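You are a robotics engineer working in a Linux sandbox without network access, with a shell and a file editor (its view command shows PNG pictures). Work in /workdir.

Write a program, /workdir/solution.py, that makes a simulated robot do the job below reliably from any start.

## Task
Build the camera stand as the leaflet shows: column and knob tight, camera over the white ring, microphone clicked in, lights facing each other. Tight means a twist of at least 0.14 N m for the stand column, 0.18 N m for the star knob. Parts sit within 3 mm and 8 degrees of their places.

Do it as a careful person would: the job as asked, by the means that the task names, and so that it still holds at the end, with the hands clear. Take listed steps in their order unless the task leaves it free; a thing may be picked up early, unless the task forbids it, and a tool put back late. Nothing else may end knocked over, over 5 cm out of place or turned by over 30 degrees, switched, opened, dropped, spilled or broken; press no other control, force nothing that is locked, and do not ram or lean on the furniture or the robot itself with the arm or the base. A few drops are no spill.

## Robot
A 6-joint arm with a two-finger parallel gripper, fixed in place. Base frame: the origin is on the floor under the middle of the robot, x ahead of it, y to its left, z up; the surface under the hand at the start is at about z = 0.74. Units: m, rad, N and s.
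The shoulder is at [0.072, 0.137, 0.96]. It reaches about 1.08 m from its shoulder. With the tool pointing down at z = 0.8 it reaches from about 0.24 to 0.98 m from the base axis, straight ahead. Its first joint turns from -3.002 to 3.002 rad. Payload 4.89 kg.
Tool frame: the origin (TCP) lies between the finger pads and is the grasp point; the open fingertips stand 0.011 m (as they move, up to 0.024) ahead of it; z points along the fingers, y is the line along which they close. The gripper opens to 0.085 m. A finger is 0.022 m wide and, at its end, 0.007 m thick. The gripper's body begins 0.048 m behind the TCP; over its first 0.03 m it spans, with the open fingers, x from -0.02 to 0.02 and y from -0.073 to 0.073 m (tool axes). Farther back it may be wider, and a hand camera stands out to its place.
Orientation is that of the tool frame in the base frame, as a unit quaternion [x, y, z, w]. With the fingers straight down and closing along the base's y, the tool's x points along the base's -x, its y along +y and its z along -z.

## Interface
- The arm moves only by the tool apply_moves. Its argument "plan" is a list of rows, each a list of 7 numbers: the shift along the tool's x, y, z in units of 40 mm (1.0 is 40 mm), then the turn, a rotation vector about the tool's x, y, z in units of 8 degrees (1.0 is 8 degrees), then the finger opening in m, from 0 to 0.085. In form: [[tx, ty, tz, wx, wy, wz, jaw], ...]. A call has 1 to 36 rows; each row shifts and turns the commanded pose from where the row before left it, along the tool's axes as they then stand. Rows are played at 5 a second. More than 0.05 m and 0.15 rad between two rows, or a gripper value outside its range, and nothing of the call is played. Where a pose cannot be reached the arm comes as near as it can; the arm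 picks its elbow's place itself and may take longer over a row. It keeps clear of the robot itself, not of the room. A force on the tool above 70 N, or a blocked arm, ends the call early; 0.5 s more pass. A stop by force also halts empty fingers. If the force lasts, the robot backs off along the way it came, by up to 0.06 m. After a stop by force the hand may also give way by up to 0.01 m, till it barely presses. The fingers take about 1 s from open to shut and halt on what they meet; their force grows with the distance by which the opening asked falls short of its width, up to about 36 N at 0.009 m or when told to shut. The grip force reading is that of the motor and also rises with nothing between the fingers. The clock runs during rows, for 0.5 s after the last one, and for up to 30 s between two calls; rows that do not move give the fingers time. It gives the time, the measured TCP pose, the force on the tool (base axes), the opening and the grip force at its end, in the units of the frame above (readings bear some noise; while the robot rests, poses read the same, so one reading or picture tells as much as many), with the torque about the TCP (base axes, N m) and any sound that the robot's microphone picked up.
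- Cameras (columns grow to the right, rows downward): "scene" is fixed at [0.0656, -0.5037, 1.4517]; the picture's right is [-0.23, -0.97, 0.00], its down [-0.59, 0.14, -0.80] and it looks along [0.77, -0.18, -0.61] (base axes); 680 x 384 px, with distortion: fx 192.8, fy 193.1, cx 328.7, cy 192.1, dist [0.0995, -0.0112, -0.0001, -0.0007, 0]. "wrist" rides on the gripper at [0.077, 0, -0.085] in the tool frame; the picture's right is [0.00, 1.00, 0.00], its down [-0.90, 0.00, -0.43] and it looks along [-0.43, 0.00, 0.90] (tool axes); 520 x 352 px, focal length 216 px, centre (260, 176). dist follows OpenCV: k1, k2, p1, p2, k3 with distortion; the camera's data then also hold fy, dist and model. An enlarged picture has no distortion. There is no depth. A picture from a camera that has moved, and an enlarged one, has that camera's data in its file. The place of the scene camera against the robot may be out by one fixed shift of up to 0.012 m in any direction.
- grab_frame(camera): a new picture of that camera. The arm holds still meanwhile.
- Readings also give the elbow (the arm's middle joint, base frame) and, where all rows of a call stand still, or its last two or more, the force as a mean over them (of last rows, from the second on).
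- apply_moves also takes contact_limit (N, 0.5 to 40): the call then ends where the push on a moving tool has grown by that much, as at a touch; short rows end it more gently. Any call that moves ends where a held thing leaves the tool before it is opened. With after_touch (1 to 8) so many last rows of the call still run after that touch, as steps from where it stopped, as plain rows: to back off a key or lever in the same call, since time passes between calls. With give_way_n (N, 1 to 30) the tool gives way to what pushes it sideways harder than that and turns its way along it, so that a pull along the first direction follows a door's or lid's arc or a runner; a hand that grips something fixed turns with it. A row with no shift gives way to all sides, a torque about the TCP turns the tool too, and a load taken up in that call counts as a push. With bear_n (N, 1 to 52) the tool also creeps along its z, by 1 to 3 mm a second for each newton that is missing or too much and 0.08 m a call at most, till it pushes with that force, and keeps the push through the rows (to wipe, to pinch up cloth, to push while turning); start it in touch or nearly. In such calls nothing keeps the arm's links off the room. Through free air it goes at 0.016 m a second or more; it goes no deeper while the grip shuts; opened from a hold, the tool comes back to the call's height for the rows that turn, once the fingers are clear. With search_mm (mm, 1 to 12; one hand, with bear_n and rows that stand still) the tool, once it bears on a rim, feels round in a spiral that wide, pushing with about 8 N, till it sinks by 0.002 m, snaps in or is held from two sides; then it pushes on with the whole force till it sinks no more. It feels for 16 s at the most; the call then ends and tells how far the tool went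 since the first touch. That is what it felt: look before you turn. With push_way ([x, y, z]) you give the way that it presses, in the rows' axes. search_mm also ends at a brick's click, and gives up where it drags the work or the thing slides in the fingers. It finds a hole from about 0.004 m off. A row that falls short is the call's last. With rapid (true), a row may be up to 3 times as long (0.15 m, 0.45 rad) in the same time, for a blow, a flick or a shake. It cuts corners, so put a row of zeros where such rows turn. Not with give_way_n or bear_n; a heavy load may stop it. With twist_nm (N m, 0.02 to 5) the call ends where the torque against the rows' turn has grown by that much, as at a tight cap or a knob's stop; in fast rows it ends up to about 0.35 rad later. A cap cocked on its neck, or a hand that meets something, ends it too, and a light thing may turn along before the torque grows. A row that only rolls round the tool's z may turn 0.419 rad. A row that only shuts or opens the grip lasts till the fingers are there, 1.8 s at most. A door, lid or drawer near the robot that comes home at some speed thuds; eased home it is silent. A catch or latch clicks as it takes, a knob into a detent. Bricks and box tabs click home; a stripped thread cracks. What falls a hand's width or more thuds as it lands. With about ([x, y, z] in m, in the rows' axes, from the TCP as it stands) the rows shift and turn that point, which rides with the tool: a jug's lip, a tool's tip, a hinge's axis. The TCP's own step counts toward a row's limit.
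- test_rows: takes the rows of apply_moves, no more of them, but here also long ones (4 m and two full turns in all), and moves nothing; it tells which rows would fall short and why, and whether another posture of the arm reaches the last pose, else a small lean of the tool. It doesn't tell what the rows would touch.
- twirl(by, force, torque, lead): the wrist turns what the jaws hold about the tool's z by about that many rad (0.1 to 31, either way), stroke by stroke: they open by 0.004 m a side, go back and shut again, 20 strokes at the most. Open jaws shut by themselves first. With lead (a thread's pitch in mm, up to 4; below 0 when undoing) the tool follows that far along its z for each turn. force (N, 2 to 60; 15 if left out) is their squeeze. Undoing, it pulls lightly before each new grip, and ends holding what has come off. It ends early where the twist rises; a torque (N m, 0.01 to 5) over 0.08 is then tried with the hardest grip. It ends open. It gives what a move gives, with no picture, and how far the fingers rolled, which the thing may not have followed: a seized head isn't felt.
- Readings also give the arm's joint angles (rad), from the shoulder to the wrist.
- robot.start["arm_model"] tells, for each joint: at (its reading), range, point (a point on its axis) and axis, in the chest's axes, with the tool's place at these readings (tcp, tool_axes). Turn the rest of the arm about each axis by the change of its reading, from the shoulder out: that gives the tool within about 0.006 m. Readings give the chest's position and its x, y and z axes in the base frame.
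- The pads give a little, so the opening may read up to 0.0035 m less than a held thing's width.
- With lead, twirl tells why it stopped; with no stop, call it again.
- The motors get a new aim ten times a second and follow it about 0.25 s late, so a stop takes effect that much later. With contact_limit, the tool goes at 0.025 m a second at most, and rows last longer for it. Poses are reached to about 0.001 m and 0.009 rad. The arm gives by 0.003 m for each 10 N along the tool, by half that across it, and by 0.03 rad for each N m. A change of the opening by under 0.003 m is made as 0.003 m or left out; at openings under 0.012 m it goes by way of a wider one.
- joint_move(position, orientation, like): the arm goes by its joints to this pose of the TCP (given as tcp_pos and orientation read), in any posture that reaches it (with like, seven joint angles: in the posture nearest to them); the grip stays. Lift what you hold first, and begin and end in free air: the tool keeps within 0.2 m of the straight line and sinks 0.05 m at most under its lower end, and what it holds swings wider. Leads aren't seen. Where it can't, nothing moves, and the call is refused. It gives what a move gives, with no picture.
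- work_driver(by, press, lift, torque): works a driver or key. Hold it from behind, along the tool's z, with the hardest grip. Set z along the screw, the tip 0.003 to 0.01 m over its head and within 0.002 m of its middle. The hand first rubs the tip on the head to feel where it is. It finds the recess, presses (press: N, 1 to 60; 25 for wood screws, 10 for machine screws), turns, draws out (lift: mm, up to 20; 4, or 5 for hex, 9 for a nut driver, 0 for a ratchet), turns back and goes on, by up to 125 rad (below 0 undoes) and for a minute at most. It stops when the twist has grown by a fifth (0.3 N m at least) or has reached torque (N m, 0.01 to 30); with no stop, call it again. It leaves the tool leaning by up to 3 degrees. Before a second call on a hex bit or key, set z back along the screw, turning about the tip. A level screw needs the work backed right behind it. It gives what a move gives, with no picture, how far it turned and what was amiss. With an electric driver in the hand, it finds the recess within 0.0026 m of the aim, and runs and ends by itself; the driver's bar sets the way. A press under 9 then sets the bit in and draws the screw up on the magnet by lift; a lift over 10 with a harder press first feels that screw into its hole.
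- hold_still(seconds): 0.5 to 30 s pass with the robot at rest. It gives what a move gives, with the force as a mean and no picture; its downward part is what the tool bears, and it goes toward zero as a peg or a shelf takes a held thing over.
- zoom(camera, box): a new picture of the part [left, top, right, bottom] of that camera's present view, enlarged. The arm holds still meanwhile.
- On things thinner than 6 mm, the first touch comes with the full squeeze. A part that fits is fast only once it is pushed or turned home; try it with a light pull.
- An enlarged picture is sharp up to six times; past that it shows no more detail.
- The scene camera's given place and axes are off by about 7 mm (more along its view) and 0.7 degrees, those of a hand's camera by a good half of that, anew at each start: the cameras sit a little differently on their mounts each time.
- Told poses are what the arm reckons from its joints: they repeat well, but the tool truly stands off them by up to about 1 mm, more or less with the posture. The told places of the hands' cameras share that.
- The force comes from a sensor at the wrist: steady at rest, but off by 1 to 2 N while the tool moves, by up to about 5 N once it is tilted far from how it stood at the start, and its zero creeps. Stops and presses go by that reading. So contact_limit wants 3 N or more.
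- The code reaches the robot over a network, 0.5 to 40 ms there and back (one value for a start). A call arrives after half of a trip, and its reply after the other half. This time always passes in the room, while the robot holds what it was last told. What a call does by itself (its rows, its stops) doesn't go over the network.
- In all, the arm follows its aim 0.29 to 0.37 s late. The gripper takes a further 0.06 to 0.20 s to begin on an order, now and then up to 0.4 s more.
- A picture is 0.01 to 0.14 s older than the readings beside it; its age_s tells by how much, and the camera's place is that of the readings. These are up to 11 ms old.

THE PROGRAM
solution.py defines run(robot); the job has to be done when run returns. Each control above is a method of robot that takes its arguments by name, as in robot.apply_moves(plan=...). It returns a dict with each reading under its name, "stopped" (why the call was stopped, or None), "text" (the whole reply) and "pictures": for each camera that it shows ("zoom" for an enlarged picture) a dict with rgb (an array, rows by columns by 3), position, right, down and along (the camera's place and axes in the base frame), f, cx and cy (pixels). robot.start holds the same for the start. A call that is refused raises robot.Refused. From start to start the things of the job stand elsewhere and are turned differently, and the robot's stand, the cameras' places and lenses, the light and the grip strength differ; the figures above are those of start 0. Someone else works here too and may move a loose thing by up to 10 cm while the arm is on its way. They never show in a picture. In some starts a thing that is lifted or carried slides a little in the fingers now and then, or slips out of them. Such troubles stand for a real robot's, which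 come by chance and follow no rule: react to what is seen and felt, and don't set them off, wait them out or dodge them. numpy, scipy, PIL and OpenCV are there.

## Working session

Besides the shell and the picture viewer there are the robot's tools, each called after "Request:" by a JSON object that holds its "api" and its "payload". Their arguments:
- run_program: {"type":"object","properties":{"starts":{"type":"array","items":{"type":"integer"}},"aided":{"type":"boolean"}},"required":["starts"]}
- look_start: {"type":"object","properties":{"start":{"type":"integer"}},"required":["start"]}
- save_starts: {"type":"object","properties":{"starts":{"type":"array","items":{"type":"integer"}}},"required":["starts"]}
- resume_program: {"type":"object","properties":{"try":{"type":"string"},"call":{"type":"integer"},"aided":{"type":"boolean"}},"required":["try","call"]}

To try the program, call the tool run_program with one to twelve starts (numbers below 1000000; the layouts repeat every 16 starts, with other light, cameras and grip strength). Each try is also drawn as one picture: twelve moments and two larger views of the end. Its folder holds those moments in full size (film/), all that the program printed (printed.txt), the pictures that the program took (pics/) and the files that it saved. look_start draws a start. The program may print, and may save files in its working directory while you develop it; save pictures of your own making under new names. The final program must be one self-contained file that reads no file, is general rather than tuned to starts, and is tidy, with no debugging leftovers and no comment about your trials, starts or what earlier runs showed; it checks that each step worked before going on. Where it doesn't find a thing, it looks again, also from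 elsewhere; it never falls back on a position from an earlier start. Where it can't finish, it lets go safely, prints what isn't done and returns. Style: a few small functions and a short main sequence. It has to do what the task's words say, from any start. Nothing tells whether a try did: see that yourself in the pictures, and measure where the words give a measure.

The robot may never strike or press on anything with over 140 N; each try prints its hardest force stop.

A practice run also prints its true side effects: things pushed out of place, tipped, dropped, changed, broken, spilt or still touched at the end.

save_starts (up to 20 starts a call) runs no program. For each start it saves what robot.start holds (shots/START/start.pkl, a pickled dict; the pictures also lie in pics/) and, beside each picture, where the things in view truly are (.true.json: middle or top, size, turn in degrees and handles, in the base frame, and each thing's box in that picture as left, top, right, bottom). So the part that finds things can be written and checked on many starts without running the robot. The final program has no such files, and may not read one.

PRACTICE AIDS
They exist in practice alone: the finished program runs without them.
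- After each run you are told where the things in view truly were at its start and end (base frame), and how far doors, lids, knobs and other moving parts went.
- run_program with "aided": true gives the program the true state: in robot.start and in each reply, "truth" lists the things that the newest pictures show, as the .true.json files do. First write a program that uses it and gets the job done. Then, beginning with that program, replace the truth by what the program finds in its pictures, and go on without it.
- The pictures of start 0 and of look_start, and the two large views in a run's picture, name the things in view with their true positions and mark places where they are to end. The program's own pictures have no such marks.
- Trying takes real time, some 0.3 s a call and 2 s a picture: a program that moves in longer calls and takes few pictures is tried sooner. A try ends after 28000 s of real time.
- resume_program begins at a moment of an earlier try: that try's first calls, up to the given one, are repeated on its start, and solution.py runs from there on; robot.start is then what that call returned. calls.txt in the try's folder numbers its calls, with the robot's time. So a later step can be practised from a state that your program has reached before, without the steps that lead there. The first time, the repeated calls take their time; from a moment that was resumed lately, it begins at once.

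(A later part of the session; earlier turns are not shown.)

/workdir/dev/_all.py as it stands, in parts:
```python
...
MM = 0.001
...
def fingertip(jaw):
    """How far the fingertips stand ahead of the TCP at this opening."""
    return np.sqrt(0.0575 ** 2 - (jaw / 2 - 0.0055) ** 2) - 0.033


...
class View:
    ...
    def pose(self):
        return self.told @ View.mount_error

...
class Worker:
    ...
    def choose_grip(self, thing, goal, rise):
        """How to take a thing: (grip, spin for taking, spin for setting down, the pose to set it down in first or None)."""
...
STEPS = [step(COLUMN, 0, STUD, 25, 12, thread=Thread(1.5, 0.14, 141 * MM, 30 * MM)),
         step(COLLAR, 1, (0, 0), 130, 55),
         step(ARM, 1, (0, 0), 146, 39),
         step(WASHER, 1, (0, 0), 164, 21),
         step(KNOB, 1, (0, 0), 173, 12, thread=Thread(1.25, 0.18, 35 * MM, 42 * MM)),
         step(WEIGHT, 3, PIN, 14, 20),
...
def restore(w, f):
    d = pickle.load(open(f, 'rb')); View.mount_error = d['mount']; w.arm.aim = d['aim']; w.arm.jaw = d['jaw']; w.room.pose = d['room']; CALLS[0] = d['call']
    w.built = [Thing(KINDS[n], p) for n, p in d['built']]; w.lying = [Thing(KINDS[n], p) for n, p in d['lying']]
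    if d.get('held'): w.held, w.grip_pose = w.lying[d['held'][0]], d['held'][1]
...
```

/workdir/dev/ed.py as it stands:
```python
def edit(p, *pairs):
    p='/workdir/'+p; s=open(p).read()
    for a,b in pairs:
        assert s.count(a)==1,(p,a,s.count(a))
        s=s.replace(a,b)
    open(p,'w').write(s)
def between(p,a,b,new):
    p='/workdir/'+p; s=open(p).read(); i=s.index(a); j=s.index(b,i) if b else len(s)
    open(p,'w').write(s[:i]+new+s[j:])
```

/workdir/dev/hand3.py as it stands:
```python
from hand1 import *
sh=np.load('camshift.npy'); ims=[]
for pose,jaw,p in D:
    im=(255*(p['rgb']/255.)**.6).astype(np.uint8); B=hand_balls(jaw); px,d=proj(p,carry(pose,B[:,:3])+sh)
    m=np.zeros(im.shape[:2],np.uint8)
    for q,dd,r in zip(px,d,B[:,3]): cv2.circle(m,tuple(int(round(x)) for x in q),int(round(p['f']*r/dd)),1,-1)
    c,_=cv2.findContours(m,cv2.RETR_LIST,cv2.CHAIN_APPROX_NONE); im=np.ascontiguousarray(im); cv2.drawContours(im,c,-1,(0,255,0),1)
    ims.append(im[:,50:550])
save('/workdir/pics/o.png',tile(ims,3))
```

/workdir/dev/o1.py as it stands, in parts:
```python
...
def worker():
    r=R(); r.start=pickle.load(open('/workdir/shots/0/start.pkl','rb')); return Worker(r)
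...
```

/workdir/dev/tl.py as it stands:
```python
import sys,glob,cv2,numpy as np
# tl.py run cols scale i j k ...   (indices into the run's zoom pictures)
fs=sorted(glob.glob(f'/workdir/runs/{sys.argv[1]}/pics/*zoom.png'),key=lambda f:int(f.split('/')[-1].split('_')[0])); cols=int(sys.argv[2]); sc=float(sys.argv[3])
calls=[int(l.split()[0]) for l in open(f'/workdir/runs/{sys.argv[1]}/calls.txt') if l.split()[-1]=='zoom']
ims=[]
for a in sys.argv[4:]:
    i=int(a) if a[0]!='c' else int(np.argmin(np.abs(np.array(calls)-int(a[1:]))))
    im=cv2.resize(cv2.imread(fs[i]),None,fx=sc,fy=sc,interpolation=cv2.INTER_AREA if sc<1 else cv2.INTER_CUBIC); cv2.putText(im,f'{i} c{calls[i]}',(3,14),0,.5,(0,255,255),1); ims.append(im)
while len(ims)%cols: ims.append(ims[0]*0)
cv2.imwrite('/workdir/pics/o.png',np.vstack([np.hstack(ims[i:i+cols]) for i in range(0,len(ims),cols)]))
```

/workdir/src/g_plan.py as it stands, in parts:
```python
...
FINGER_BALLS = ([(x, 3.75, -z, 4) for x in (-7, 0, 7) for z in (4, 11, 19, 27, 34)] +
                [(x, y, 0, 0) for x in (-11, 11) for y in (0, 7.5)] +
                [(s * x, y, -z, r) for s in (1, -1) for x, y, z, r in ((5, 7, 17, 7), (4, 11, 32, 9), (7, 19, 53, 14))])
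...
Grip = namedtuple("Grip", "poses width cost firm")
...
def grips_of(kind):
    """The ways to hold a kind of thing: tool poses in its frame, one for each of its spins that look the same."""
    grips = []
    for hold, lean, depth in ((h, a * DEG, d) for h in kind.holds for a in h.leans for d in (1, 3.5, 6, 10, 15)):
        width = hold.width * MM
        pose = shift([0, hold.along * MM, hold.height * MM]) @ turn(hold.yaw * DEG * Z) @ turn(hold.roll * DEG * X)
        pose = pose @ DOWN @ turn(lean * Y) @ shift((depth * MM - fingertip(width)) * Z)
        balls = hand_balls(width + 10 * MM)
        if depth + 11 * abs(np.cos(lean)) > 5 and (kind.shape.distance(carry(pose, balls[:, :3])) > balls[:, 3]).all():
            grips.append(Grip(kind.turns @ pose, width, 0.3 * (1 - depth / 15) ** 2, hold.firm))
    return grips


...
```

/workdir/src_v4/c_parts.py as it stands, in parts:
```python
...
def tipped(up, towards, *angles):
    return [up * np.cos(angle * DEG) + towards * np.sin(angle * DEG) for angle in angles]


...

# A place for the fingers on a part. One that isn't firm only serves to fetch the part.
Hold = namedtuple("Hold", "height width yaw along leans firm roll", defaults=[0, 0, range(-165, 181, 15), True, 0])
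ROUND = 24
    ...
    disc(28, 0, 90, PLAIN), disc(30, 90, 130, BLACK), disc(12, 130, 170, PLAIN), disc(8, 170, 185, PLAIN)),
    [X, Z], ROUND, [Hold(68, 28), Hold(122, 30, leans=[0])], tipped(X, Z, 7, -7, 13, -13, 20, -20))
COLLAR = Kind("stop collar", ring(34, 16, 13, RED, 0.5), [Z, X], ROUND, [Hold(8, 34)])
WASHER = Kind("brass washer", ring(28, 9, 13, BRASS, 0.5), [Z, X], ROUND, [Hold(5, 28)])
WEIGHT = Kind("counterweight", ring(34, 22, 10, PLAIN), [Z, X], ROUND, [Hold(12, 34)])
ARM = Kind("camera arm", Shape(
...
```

View /workdir/pics/o.png

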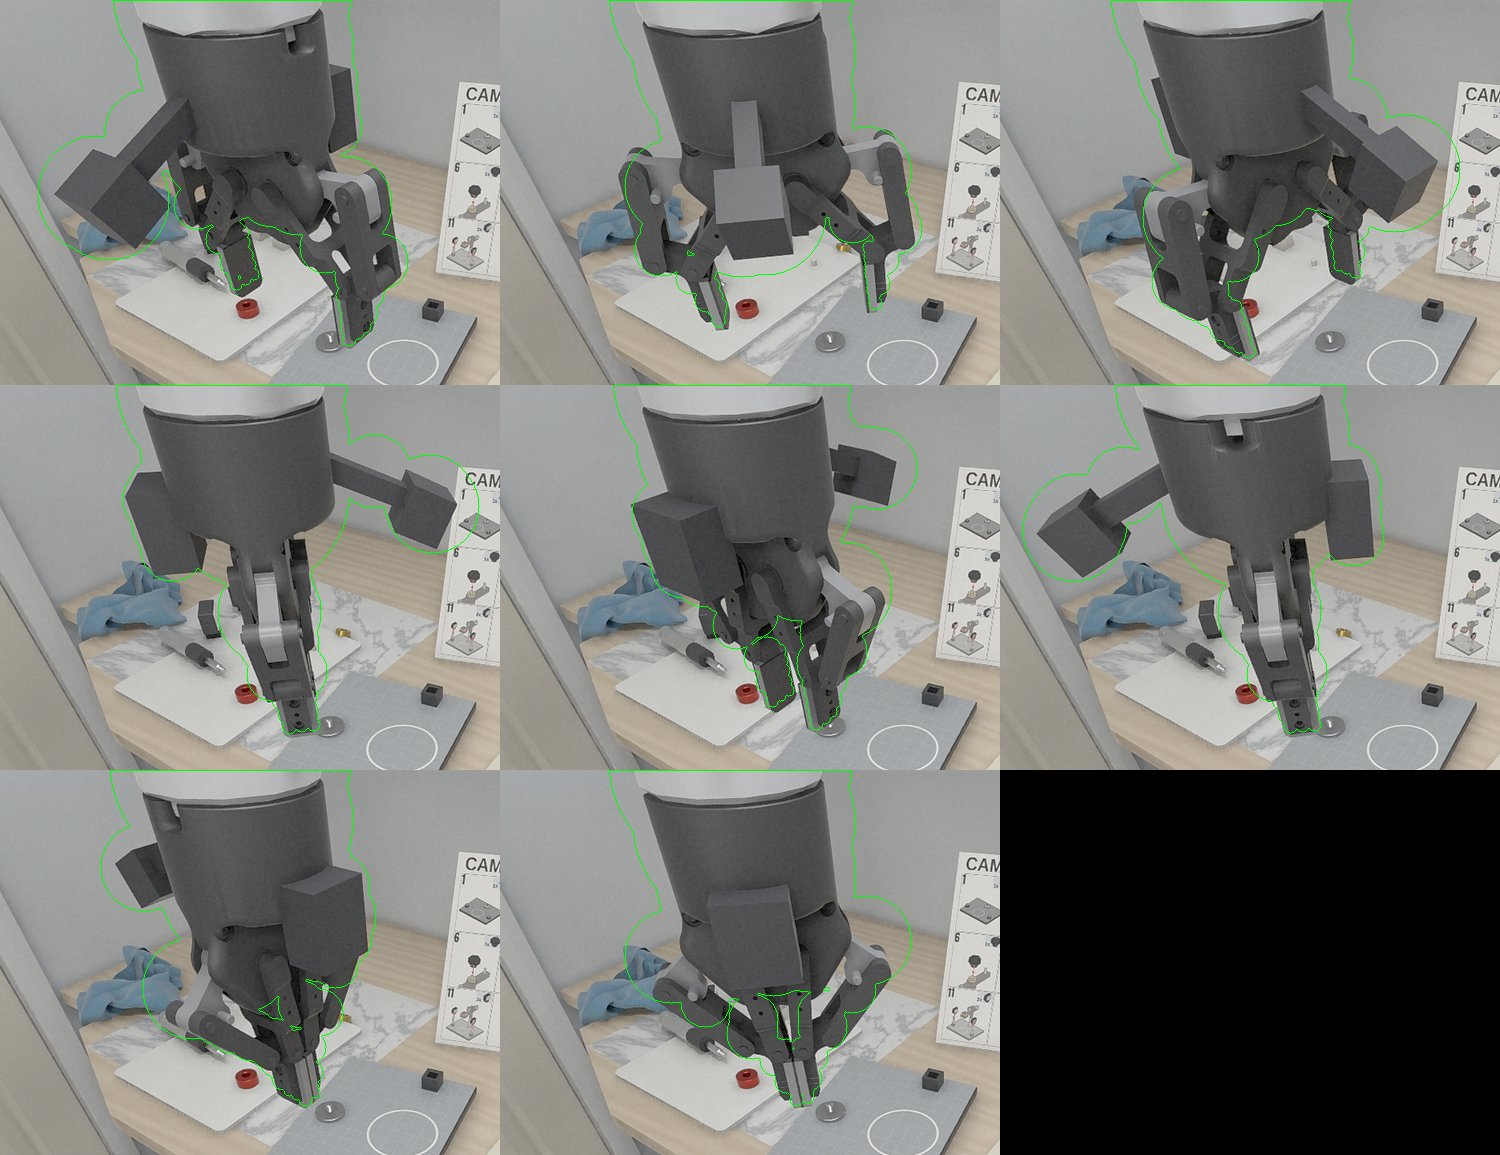

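```bash
cd /workdir/dev; cat > plan1.py <<'E'
from b1 import *
import core
out=[]; core.log=lambda *a:out.append(f"{a[1].split()[-1][:4]} {a[2]:.1f}/{a[6]}"+('S' if a[8] else '')) if a[0]=='grip' else None
for f in sorted(glob.glob('/workdir/runs/034_*/state_1.pkl'))+sorted(glob.glob('/workdir/runs/02[6-9]_*/state_1.pkl'))[:14]:
    w=worker(); restore(w,f); out.clear()
    for st in STEPS:
        T=[t for t in w.lying if t.kind is st.kind]
        if not T: out.append('none'); break
        t=T[0]; seat=w.built[st.parent].pose@st.seat
        try: w.choose_grip(t,seat,st.depth+.02)
        except Trouble: out.append(st.kind.name+' FAIL')
        w.lying.remove(t); t.pose=seat; w.built.append(t)
    print(f.split('/')[-2][9:],' '.join(out),flush=True)
E
cp ../src/g_plan.py /tmp/g_new.py; cp ../src_v4/g_plan.py ../src/g_plan.py; python3 plan1.py > /tmp/before.txt; cp /tmp/g_new.py ../src/g_plan.py
python3 - <<'E'
from ed import *
between('src/g_plan.py','FINGER_BALLS =','def gaps','''FINGER_BALLS = ([(x, 3.75, -z, 4) for x in (-7, 0, 7) for z in (4, 11, 19, 27, 34)] +
                [(x, y, 0, 0) for x in (-11, 11) for y in (0, 7.5)] +
                [(s * x, y, -z, r) for x, y, z, r in ((5, 7, 17, 7), (4, 11, 32, 9), (7, 19, 52, 14)) for s in (1, -1)])
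KNUCKLE_BALLS = [(6, 55, -65, 13), (-6, 55, -65, 13)]
BODY_BALLS = [(0, 30, -76, 22), (0, 18, -68, 20), (0, 0, -67, 20),
              (0, 3, -106, 43), (0, 3, -128, 45), (0, 3, -150, 46), (0, 5, -185, 48),
              (82, 4, -95, 24), (55, 0, -112, 17), *[(-42, 7, -z, 16) for z in (86, 97, 108)]]


def hand_balls(jaw):
    """Rows of x, y, z and radius that fill the hand at this opening."""
    fingers = np.array(FINGER_BALLS) * MM + [0, jaw / 2, fingertip(jaw), 0]
    knuckles = np.array(KNUCKLE_BALLS) * MM + [0, 0.08 * jaw, -0.27 * jaw, 0]
    side = np.vstack([fingers, *np.linspace(knuckles, fingers[-2:], 3, endpoint=False), np.array(BODY_BALLS) * MM])
    return np.vstack([side, side * [1, -1, 1, 1]])


''')
E
python3 hand3.py; python3 plan1.py > /tmp/after.txt; paste -d'\n' /tmp/before.txt /tmp/after.txt | uniq -u | cut -c1-190; wc -l /tmp/after.txt
```

```text
121 colu 8.4/120S coll 0.4/0 arm 0.4/0 wash 1.2/0 knob 0.1/0 coun 0.2/0 came 0.3/0 micr 2.1/60 post 0.2/0 post 6.6/60 ligh 2.8/75S ligh 0.1/0
121 colu 9.6/120S coll 0.4/0 arm 0.4/0 wash 1.2/0 knob 0.2/0 coun 0.2/0 came 0.3/0 micr 2.1/60 post 0.2/0 post 6.6/60 ligh 2.8/75S ligh 0.1/0
41 colu 8.8/120S coll 0.5/0 arm 0.5/0 wash 0.7/0 knob 0.1/0 coun 0.2/0 came 0.3/0 micr 2.1/60 post 0.2/0 post 0.1/0 ligh 2.8/75S ligh 0.1/0
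41 stand column FAIL coll 0.5/0 arm 0.5/0 wash 0.7/0 knob 0.2/0 coun 0.2/0 came 0.3/0 micr 2.1/60 post 0.2/0 post 0.1/0 ligh 2.8/75S ligh 0.1/0
21 /tmp/after.txt
```

View /workdir/pics/o.png

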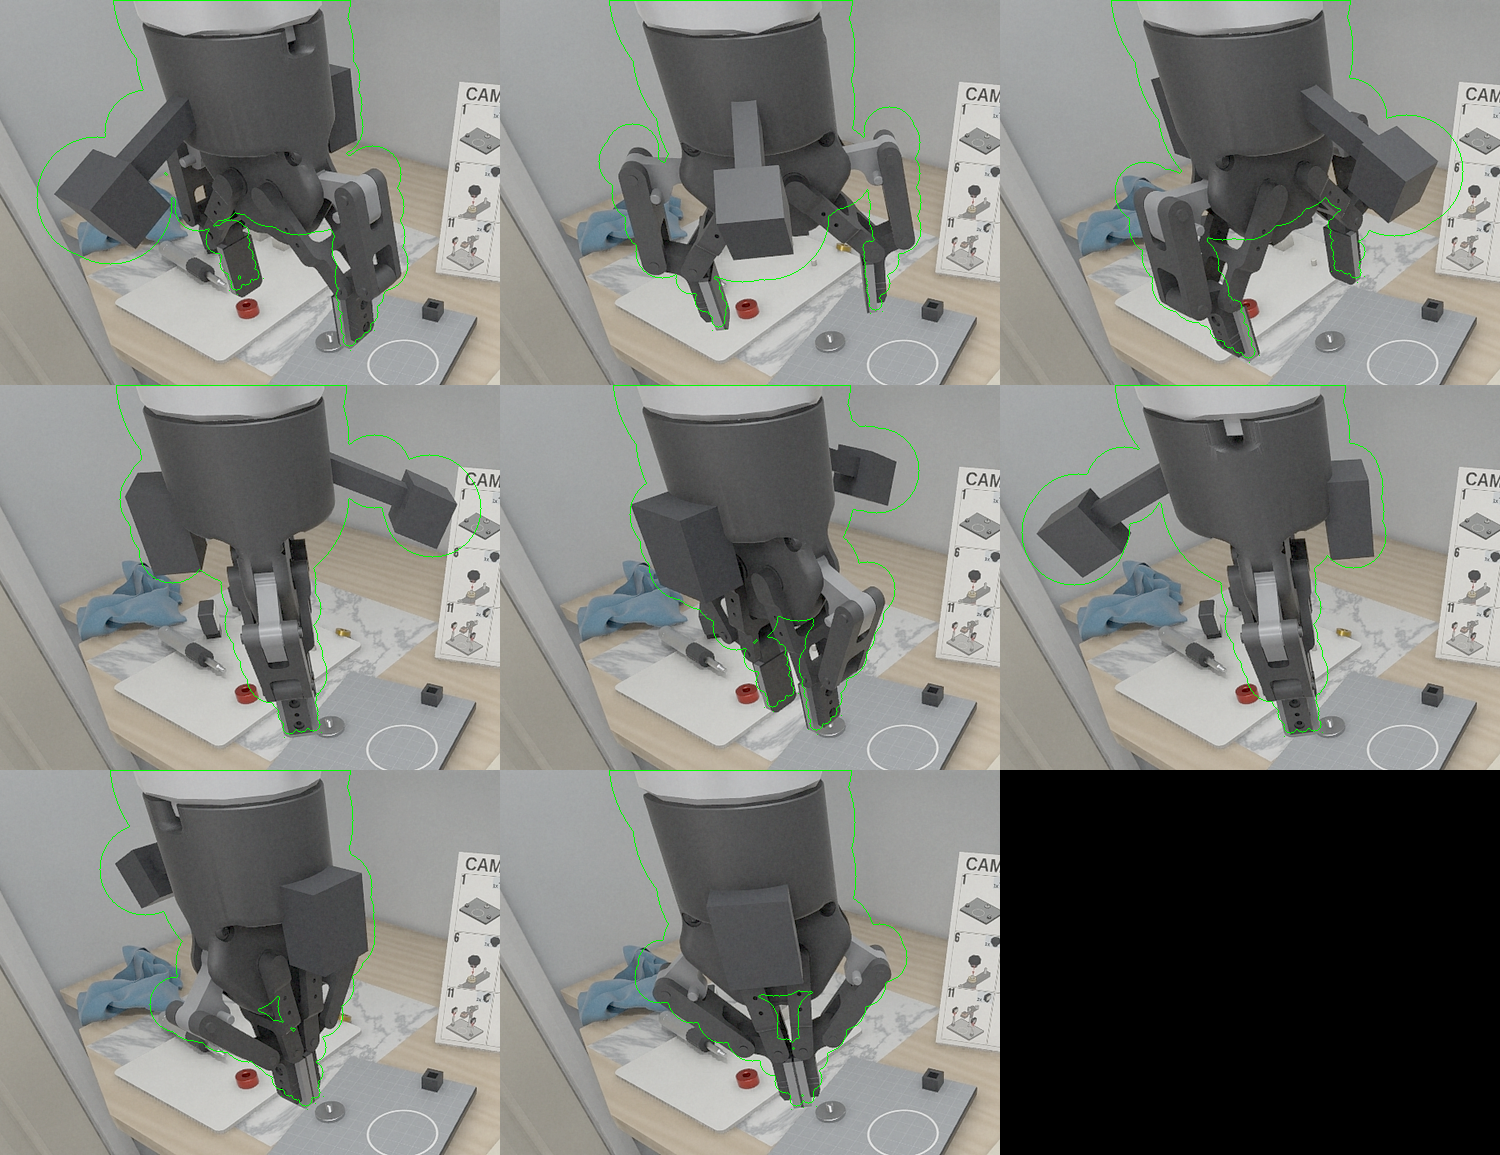

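```bash
cd /workdir/dev; cut -c1-150 /tmp/after.txt; python3 tl.py 034_start121 2 1.2 8 9 20 22; sed -n 19,40p ../runs/034_start121/log.txt | cut -c1-170
```

```text
113 colu 1.9/60 coll 0.4/0 arm 0.4/0 wash 0.6/0 knob 0.1/0 coun 0.2/0 came 1.0/30 micr 1.9/60 post 0.1/0 post 0.1/0 ligh 0.1/0 ligh 0.1/0
115 colu 1.8/60 coll 0.4/0 arm 0.5/0 wash 0.9/15 knob 0.1/0 coun 0.2/0 came 0.4/0 micr 3.0/90S post 0.1/0 post 0.1/0 ligh 0.1/0 ligh 0.1/0
117 colu 1.6/45 coll 0.4/0 arm 0.4/0 wash 0.6/0 knob 0.1/0 coun 0.2/0 came 0.4/0 micr 2.8/90S post 0.1/0 post 0.1/0 ligh 0.1/0 ligh 0.1/0
118 colu 1.7/45 coll 0.5/0 arm 0.5/0 wash 0.9/0 knob 0.1/0 coun 0.2/0 came 0.4/0 micr 2.7/90S post 0.1/0 post 0.1/0 ligh 0.1/0 ligh 0.1/0
119 colu 1.6/45 coll 0.4/0 arm 0.5/0 wash 0.9/0 knob 0.1/0 coun 0.3/0 came 0.3/0 micr 2.1/60 post 0.1/0 post 0.1/0 ligh 0.1/0 ligh 0.1/0
120 colu 1.7/45 coll 0.4/0 arm 0.8/15 wash 1.1/15 knob 0.1/0 coun 0.2/0 came 0.4/0 micr 3.2/105S post 0.1/0 post 0.1/0 ligh 0.1/0 ligh 0.1/0
121 colu 9.6/120S coll 0.4/0 arm 0.4/0 wash 1.2/0 knob 0.2/0 coun 0.2/0 came 0.3/0 micr 2.1/60 post 0.2/0 post 6.6/60 ligh 2.8/75S ligh 0.1/0
122 colu 1.6/45 coll 1.1/30 arm 1.9/30S wash 0.6/0 knob 0.1/0 coun 0.3/0 came 0.6/15 micr 2.7/90S post 0.1/0 post 0.1/0 ligh 0.3/15 ligh 0.1/0
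123 colu 2.3/60 coll 0.4/0 arm 1.6/30 wash 0.7/0 knob 0.2/15 coun 0.2/0 came 0.5/0 micr 1.8/45 post 0.1/0 post 0.1/0 ligh 0.1/0 ligh 2.0/90S
20 colu 1.5/45 coll 0.4/0 arm 1.3/15S wash 0.6/0 knob 0.1/0 coun 0.2/0 came 0.4/0 micr 2.9/90S post 0.1/0 post 0.1/0 ligh 2.5/105S ligh 0.1/0
21 colu 1.6/45 coll 0.5/0 arm 0.4/0 wash 0.6/0 knob 0.1/0 coun 0.2/0 came 0.4/0 micr 2.8/90S post 0.1/0 post 0.1/0 ligh 0.1/0 ligh 0.1/0
27 colu 2.2/60 coll 0.3/0 arm 1.5/30 wash 0.6/0 knob 0.1/0 coun 0.2/0 came 0.5/0 micr 1.8/45 post 0.1/0 post 0.1/0 ligh 0.1/0 ligh 2.0/90S
30 colu 1.6/45 coll 0.6/15 arm 0.5/0 wash 0.6/0 knob 0.1/0 coun 0.2/0 came 0.3/0 micr 2.7/90S post 0.1/0 post 0.1/0 ligh 0.1/0 ligh 2.7/75S
34 colu 2.2/60 coll 0.3/0 arm 0.4/0 wash 0.9/15 knob 0.1/0 coun 0.4/15 came 0.4/0 micr 2.8/90S post 0.1/0 post 0.1/0 ligh 0.1/0 ligh 0.1/0
35 colu 1.8/60 coll 0.4/0 arm 0.5/0 wash 0.9/15 knob 0.1/0 coun 0.2/0 came 0.4/0 micr 3.0/90S post 0.1/0 post 0.1/0 ligh 0.1/0 ligh 0.1/0
36 colu 1.5/45 coll 0.4/0 arm 1.3/15S wash 0.6/0 knob 0.1/0 coun 0.2/0 came 0.4/0 micr 2.9/90S post 0.1/0 post 0.1/0 ligh 2.5/105S ligh 0.1/0
38 colu 1.7/45 coll 0.4/0 arm 0.5/0 wash 0.9/0 knob 0.1/0 coun 0.2/0 came 0.4/0 micr 2.7/90S post 0.1/0 post 0.1/0 ligh 0.1/0 ligh 0.1/0
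39 colu 1.5/45 coll 0.4/0 arm 0.5/0 wash 0.9/0 knob 0.1/0 coun 0.3/0 came 0.3/0 micr 2.1/60 post 0.1/0 post 0.1/0 ligh 0.1/0 ligh 0.1/0
41 stand column FAIL coll 0.5/0 arm 0.5/0 wash 0.7/0 knob 0.2/0 coun 0.2/0 came 0.3/0 micr 2.1/60 post 0.2/0 post 0.1/0 ligh 2.8/75S ligh 0.1/0
42 colu 1.6/45 coll 1.1/15 arm 1.9/30S wash 0.6/0 knob 0.1/0 coun 0.3/0 came 0.6/15 micr 2.7/90S post 0.1/0 post 0.1/0 ligh 0.1/0 ligh 0.3/15
43 colu 2.1/45 coll 0.4/0 arm 1.5/30 wash 0.6/0 knob 0.1/0 coun 0.2/0 came 0.5/0 micr 1.8/45 post 0.1/0 post 0.1/0 ligh 0.1/0 ligh 2.0/90S
[58 120s] ===== STATE 1 stand column
[59 151s] grip stand column 8.36 direct inf lean 120 stop [[0.707, 0.707, 0.0], [0.539, -0.218, 0.773]]
[70 170s] inspect stand column 0.58 err [ 0.7  0.1 -0.7] tilt 90v89 [0.698 0.649 0.431]
[70 170s] grip stand column 7.76 direct inf lean 120 stop [[0.707, 0.707, 0.0], [0.539, -0.218, 0.773]]
[74 180s] grasped 0.0276 0.028 [0.67 1.25 0.02] [ 0.2   -0.038  0.118]
[76 184s] DROP stand column [0.687 0.067 0.809]
[78 190s] TROUBLE the stand column slipped out of the fingers
[120 270s] perched stand column 0.03 err [-132.6 -361.8  108.9] tilt 0v89 BAD
[120 270s] base base 0.54 err [ 0.6 -1.1  0. ] tilt 0v0 yaw -0.5
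[120 270s] found cream board 0.59 err [ 0.2 -1.1  0. ] tilt 0v0 yaw 0.0 [0.36]
[120 270s] found white board 0.45 err [ 0.6 -1.   0. ] tilt 0v0 yaw -0.0 [0.21]
[120 270s] found leaflet 0.57 err [0.8 0.1 0. ] tilt 27v0 yaw -0.4 BAD [0.38]
[120 270s] found camera arm 0.66 err [ 0.2 -0.8 -0.2] tilt 4v4 yaw 0.1 [0.41]
[120 270s] found stand column 0.49 err [ 0.4 -0.1 -0.6] tilt 90v89 [0.27]
[120 270s] found cube camera 0.54 err [ 0.1 -0.7  0.7] tilt 0v0 yaw 0.3 [0.11]
[120 270s] found film light 0.62 err [ 1.4  0.7 -2.6] tilt 90v90 [0.53]
[120 270s] found film light 0.54 err [ 0.8 -0.9 -0.6] tilt 0v0 yaw -1.2 [0.16]
[120 270s] found star knob 0.6 err [ 0.3 -1.1 -0.8] tilt 0v0 [0.15]
[120 270s] found microphone 0.46 err [ 0.7 -0.  -0.9] tilt 97v91 [0.15]
[120 270s] found stop collar 0.55 err [ 0.  -0.7 -1.1] tilt 0v0 [0.09]
[120 270s] found brass washer 0.44 err [ 1.2 -0.9 -0.9] tilt 0v0 [0.09]
[120 270s] found counterweight 0.5 err [ 1.1 -1.6 -1.1] tilt 0v0 [0.36]
```

View /workdir/pics/o.png

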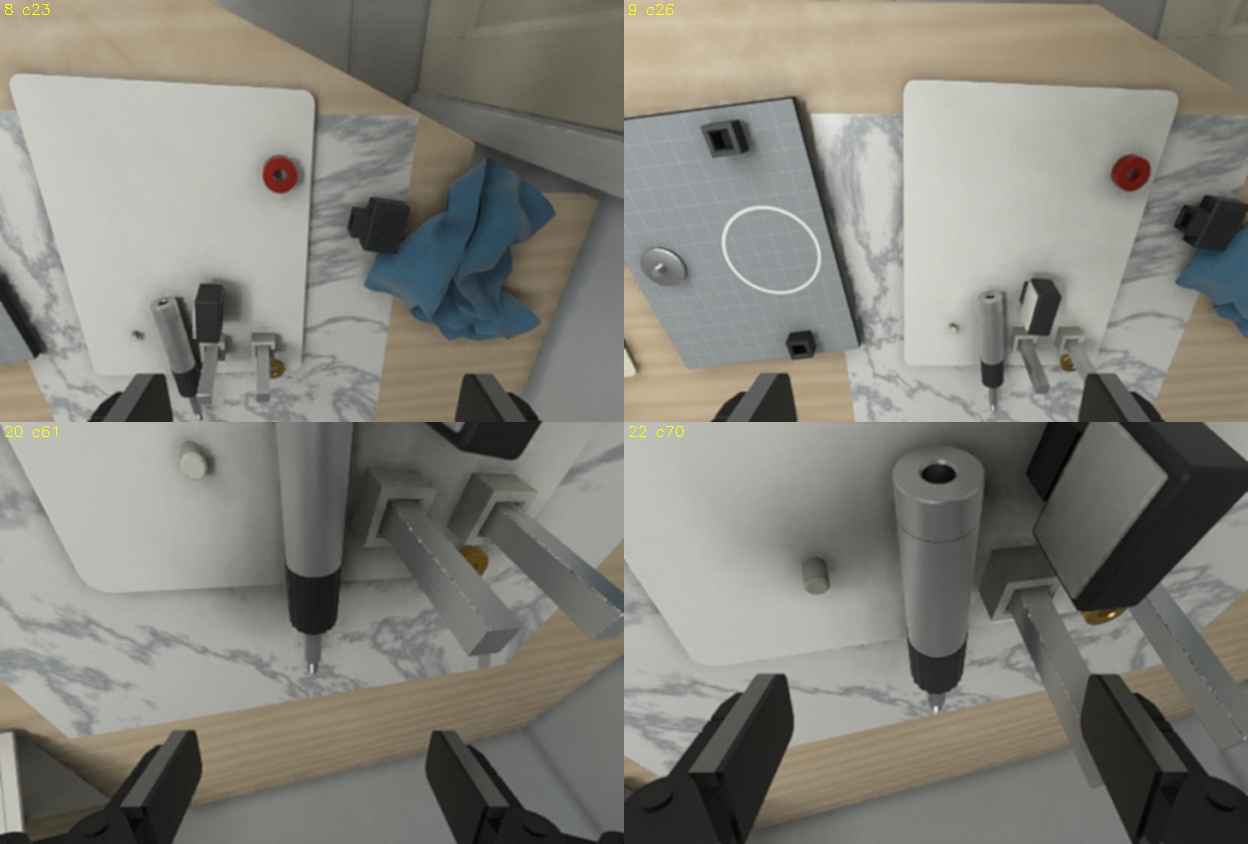

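```bash
cd /workdir/dev; python3 - <<'E'
from ed import *
edit('src/c_parts.py',('''    [X, Z], ROUND, [Hold(68, 28), Hold(122, 30, leans=[0])], tipped(X, Z, 7, -7, 13, -13, 20, -20))''',
'''    [X, Z], ROUND,
    [Hold(68, 28), Hold(122, 30, leans=[0]),
     *[Hold(height, width, leans=(-120, -90, -60, 60, 90, 120), firm=False) for height, width in ((25, 28), (46, 28), (108, 30))]],
    tipped(X, Z, 7, -7, 13, -13, 20, -20))'''),
('# A place for the fingers on a part. One that isn\'t firm only serves to fetch the part.','# A place for the fingers on a part, the best balanced one first. One that isn\'t firm only serves to fetch the part.'))
edit('src/g_plan.py',('''            grips.append(Grip(kind.turns @ pose, width, 0.3 * (1 - depth / 15) ** 2, hold.firm))''',
'''            lever = 0 if hold.firm else np.hypot(hold.height - kind.holds[0].height, hold.along - kind.holds[0].along)
            grips.append(Grip(kind.turns @ pose, width, 0.3 * (1 - depth / 15) ** 2 + (lever / 50) ** 2, hold.firm))'''))
E
python3 plan1.py > /tmp/after2.txt; paste -d'\n' /tmp/after.txt /tmp/after2.txt | uniq -u | cut -c1-190
```

```text
118 colu 1.7/45 coll 0.5/0 arm 0.5/0 wash 0.9/0 knob 0.1/0 coun 0.2/0 came 0.4/0 micr 2.7/90S post 0.1/0 post 0.1/0 ligh 0.1/0 ligh 0.1/0
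118 colu 1.7/45 coll 0.5/0 arm 0.5/0 wash 0.9/0 knob 0.1/0 coun 0.2/0 came 0.4/0 micr 2.8/90S post 0.1/0 post 0.1/0 ligh 0.1/0 ligh 0.1/0
121 colu 9.6/120S coll 0.4/0 arm 0.4/0 wash 1.2/0 knob 0.2/0 coun 0.2/0 came 0.3/0 micr 2.1/60 post 0.2/0 post 6.6/60 ligh 2.8/75S ligh 0.1/0
121 colu 3.0/90S coll 0.4/0 arm 0.4/0 wash 1.2/0 knob 0.2/0 coun 0.2/0 came 0.3/0 micr 2.1/60 post 0.2/0 post 6.6/60 ligh 2.8/75S ligh 0.1/0
122 colu 1.6/45 coll 1.1/30 arm 1.9/30S wash 0.6/0 knob 0.1/0 coun 0.3/0 came 0.6/15 micr 2.7/90S post 0.1/0 post 0.1/0 ligh 0.3/15 ligh 0.1/0
122 colu 1.6/45 coll 1.1/30 arm 2.2/30S wash 0.6/0 knob 0.1/0 coun 0.3/0 came 0.6/15 micr 2.7/90S post 0.1/0 post 0.1/0 ligh 0.3/15 ligh 0.1/0
20 colu 1.5/45 coll 0.4/0 arm 1.3/15S wash 0.6/0 knob 0.1/0 coun 0.2/0 came 0.4/0 micr 2.9/90S post 0.1/0 post 0.1/0 ligh 2.5/105S ligh 0.1/0
20 colu 1.5/45 coll 0.4/0 arm 1.7/15S wash 0.6/0 knob 0.1/0 coun 0.2/0 came 0.4/0 micr 3.0/90S post 0.1/0 post 0.1/0 ligh 2.5/105S ligh 0.1/0
30 colu 1.6/45 coll 0.6/15 arm 0.5/0 wash 0.6/0 knob 0.1/0 coun 0.2/0 came 0.3/0 micr 2.7/90S post 0.1/0 post 0.1/0 ligh 0.1/0 ligh 2.7/75S
30 colu 1.6/45 coll 0.6/15 arm 0.5/0 wash 0.6/0 knob 0.1/0 coun 0.2/0 came 0.3/0 micr 2.8/90S post 0.1/0 post 0.1/0 ligh 0.1/0 ligh 2.7/75S
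36 colu 1.5/45 coll 0.4/0 arm 1.3/15S wash 0.6/0 knob 0.1/0 coun 0.2/0 came 0.4/0 micr 2.9/90S post 0.1/0 post 0.1/0 ligh 2.5/105S ligh 0.1/0
36 colu 1.5/45 coll 0.4/0 arm 1.7/15S wash 0.6/0 knob 0.1/0 coun 0.2/0 came 0.4/0 micr 3.0/90S post 0.1/0 post 0.1/0 ligh 2.5/105S ligh 0.1/0
38 colu 1.7/45 coll 0.4/0 arm 0.5/0 wash 0.9/0 knob 0.1/0 coun 0.2/0 came 0.4/0 micr 2.7/90S post 0.1/0 post 0.1/0 ligh 0.1/0 ligh 0.1/0
38 colu 1.7/45 coll 0.4/0 arm 0.5/0 wash 0.9/0 knob 0.1/0 coun 0.2/0 came 0.4/0 micr 2.8/90S post 0.1/0 post 0.1/0 ligh 0.1/0 ligh 0.1/0
41 stand column FAIL coll 0.5/0 arm 0.5/0 wash 0.7/0 knob 0.2/0 coun 0.2/0 came 0.3/0 micr 2.1/60 post 0.2/0 post 0.1/0 ligh 2.8/75S ligh 0.1/0
41 colu 3.0/90S coll 0.5/0 arm 0.5/0 wash 0.7/0 knob 0.2/0 coun 0.2/0 came 0.3/0 micr 2.1/60 post 0.2/0 post 0.1/0 ligh 2.8/75S ligh 0.1/0
42 colu 1.6/45 coll 1.1/15 arm 1.9/30S wash 0.6/0 knob 0.1/0 coun 0.3/0 came 0.6/15 micr 2.7/90S post 0.1/0 post 0.1/0 ligh 0.1/0 ligh 0.3/15
42 colu 1.6/45 coll 1.1/15 arm 2.2/30S wash 0.6/0 knob 0.1/0 coun 0.3/0 came 0.6/15 micr 2.7/90S post 0.1/0 post 0.1/0 ligh 0.1/0 ligh 0.3/15
```

```bash
cd /workdir; n=$(grep -n "STATE 6" runs/034_start113/log.txt | cut -d: -f1); tail -n +$n runs/034_start113/log.txt | grep -v -E "found (cream|leaflet|film|lamp|micro|cube)" | head -60 | cut -c1-190
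```

```text
[657 2178s] ===== STATE 6 counterweight
[658 2194s] grip counterweight 0.24 direct 0.24 lean 0 stop None
[664 2206s] inspect counterweight 0.71 err [-1.6  0.2  0.4] tilt 0v0 [-0.2  0.4  2.3]
[664 2206s] grip counterweight 0.17 direct 0.17 lean 0 stop None
[668 2221s] grasped 0.0336 0.034 [0.38 0.16 0.38] [ 0.123  0.15  -0.285]
[680 2243s] parent camera arm 0.8 err [-1.4 -0.3  0.3] tilt 0v0 yaw 0.2 [ 0.379 -0.346  0.288] -0.1
[681 2243s] held counterweight 0.58 err [-0.7 -0.1  0.8] tilt 1v0 0 [0.58 0.64 0.64] [-0.602  0.152 -0.178] [-0.057  0.654  0.   ]
[682 2250s] DROP counterweight [ 0.719 -0.123  0.965]
[684 2256s] TROUBLE the counterweight slipped out of the fingers
[728 2360s] perched counterweight 0.73 err [-0.5  0.2 -1. ] tilt 0v0
[728 2360s] base base 0.62 err [-0.9 -0.5  0. ] tilt 0v0 yaw -0.2
[728 2360s] found white board 0.51 err [-1.6 -0.2  0. ] tilt 0v0 yaw 0.0 [0.27]
[734 2400s] arm yaw camera arm 0.75 err [-0.8 -0.2 -0.1] tilt 0v0 yaw 0.2 -0.53
[740 2419s] inspect counterweight 0.42 err [ 0.4  0.5 -1.2] tilt 1v0 [ 0.893  0.261 -0.203]
[740 2419s] TROUBLE the counterweight is not where it was
[781 2520s] perched counterweight 0.74 err [-0.4  0.2 -0.7] tilt 0v0
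[781 2520s] base base 0.62 err [-0.5 -0.2  0. ] tilt 0v0 yaw -0.2
[781 2520s] found white board 0.48 err [-1.6 -0.2  0. ] tilt 0v0 yaw -0.0 [0.11]
[781 2520s] found counterweight 0.29 err [   8.7  310.2 -177.4] tilt 0v0 BAD [0.34]
[786 2558s] arm yaw camera arm 0.67 err [-0.8 -0.2 -0.1] tilt 0v0 yaw 0.3 -0.41
[787 2576s] grip counterweight 2.06 direct 2.06 lean 0 stop None
[794 2598s]    MOVED lamp post [0.684, 0.256, 0.798] -88.0 0
[794 2598s]    MOVED film light [0.631, 0.259, 0.776] 161.0 0
[794 2598s]    MOVED lamp post [0.68, 0.199, 0.799] -88.0 9
[794 2598s]    MOVED film light [0.481, 0.278, 0.776] -119.0 0
[794 2598s]    MOVED white parts board [0.572, 0.172, 0.754] -88.0 0
[794 2598s] inspect counterweight 0.16 err [  10.9  303.9 -177. ] tilt 0v0 BAD [ 2.2 -6.3  0.4]
[794 2598s] TROUBLE the counterweight is not where it was
[799 2621s]    MOVED lamp post [0.686, 0.196, 0.798] -88.0 0
[838 2725s] perched counterweight 0.75 err [-0.3  0.2 -1.2] tilt 0v0
[838 2725s] base base 0.62 err [-0.8 -0.1  0. ] tilt 0v0 yaw -0.2
[838 2725s] found white board 0.52 err [-1.9 -0.5  0. ] tilt 0v0 yaw 0.2 [0.25]
[844 2765s] arm yaw camera arm 0.78 err [-0.9 -0.1 -0.1] tilt 0v0 yaw 0.4 -0.48
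[851 2786s] inspect counterweight 0.43 err [ 0.6  0.4 -1.3] tilt 2v0 [ 0.953  0.231 -0.156]
[851 2786s] TROUBLE the counterweight is not where it was
[892 2895s] perched counterweight 0.73 err [-0.4  0.2 -1.2] tilt 0v0
[892 2895s] base base 0.62 err [-0.8 -0.4  0. ] tilt 0v0 yaw -0.2
[892 2895s] found white board 0.5 err [-1.8 -0.6  0. ] tilt 0v0 yaw 0.2 [0.25]
[892 2895s] found counterweight 0.32 err [-201.6  117.6 -167.5] tilt 0v0 BAD [0.31]
[898 2934s] arm yaw camera arm 0.73 err [-0.8 -0.1 -0.3] tilt 0v0 yaw 0.2 -0.54
[899 2943s] grip counterweight 0.41 direct 0.41 lean 0 stop None
[907 2958s] inspect counterweight 0.21 err [-202.6  117.  -166.7] tilt 0v0 BAD [-0.966 -0.689  0.801]
[907 2958s] TROUBLE the counterweight is not where it was
[947 3064s] perched counterweight 0.73 err [-0.3  0.1 -1.2] tilt 0v0
[947 3064s] base base 0.62 err [-0.6 -0.   0. ] tilt 0v0 yaw -0.0
[947 3064s] found white board 0.5 err [-1.9 -0.4  0. ] tilt 0v0 yaw 0.2 [0.14]
[953 3104s] arm yaw camera arm 0.76 err [-0.9  0.  -0.3] tilt 0v0 yaw 0.4 -0.6
[959 3121s] inspect counterweight 0.42 err [ 0.6  0.8 -1.7] tilt 0v0 [ 0.937  0.654 -0.562]
[959 3121s] TROUBLE the counterweight is not where it was
[1000 3226s] perched counterweight 0.74 err [-0.5  0.4 -0.5] tilt 0v0
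[1000 3226s] base base 0.62 err [-0.7 -0.   0. ] tilt 0v0 yaw -0.2
[1000 3226s] found white board 0.52 err [-1.9 -0.4  0. ] tilt 0v0 yaw 0.2 [0.25]
[1000 3226s] found counterweight 0.3 err [ -33.4  327.3 -178.2] tilt 0v0 BAD [0.28]
[1005 3264s] arm yaw camera arm 0.79 err [-0.8 -0.2 -0.1] tilt 0v0 yaw 0.4 -0.46
[1006 3271s] grip counterweight 3.04 direct 3.04 lean 0 stop None
[1013 3307s]    MOVED lamp post [0.64, 0.272, 0.798] -85.0 1
[1013 3307s]    MOVED film light [0.586, 0.272, 0.776] 163.0 0
[1013 3307s]    MOVED lamp post [0.639, 0.215, 0.799] -85.0 10
[1013 3307s]    MOVED film light [0.436, 0.283, 0.776] -116.0 0
[1013 3307s]    MOVED white parts board [0.532, 0.182, 0.754] -85.0 0
```

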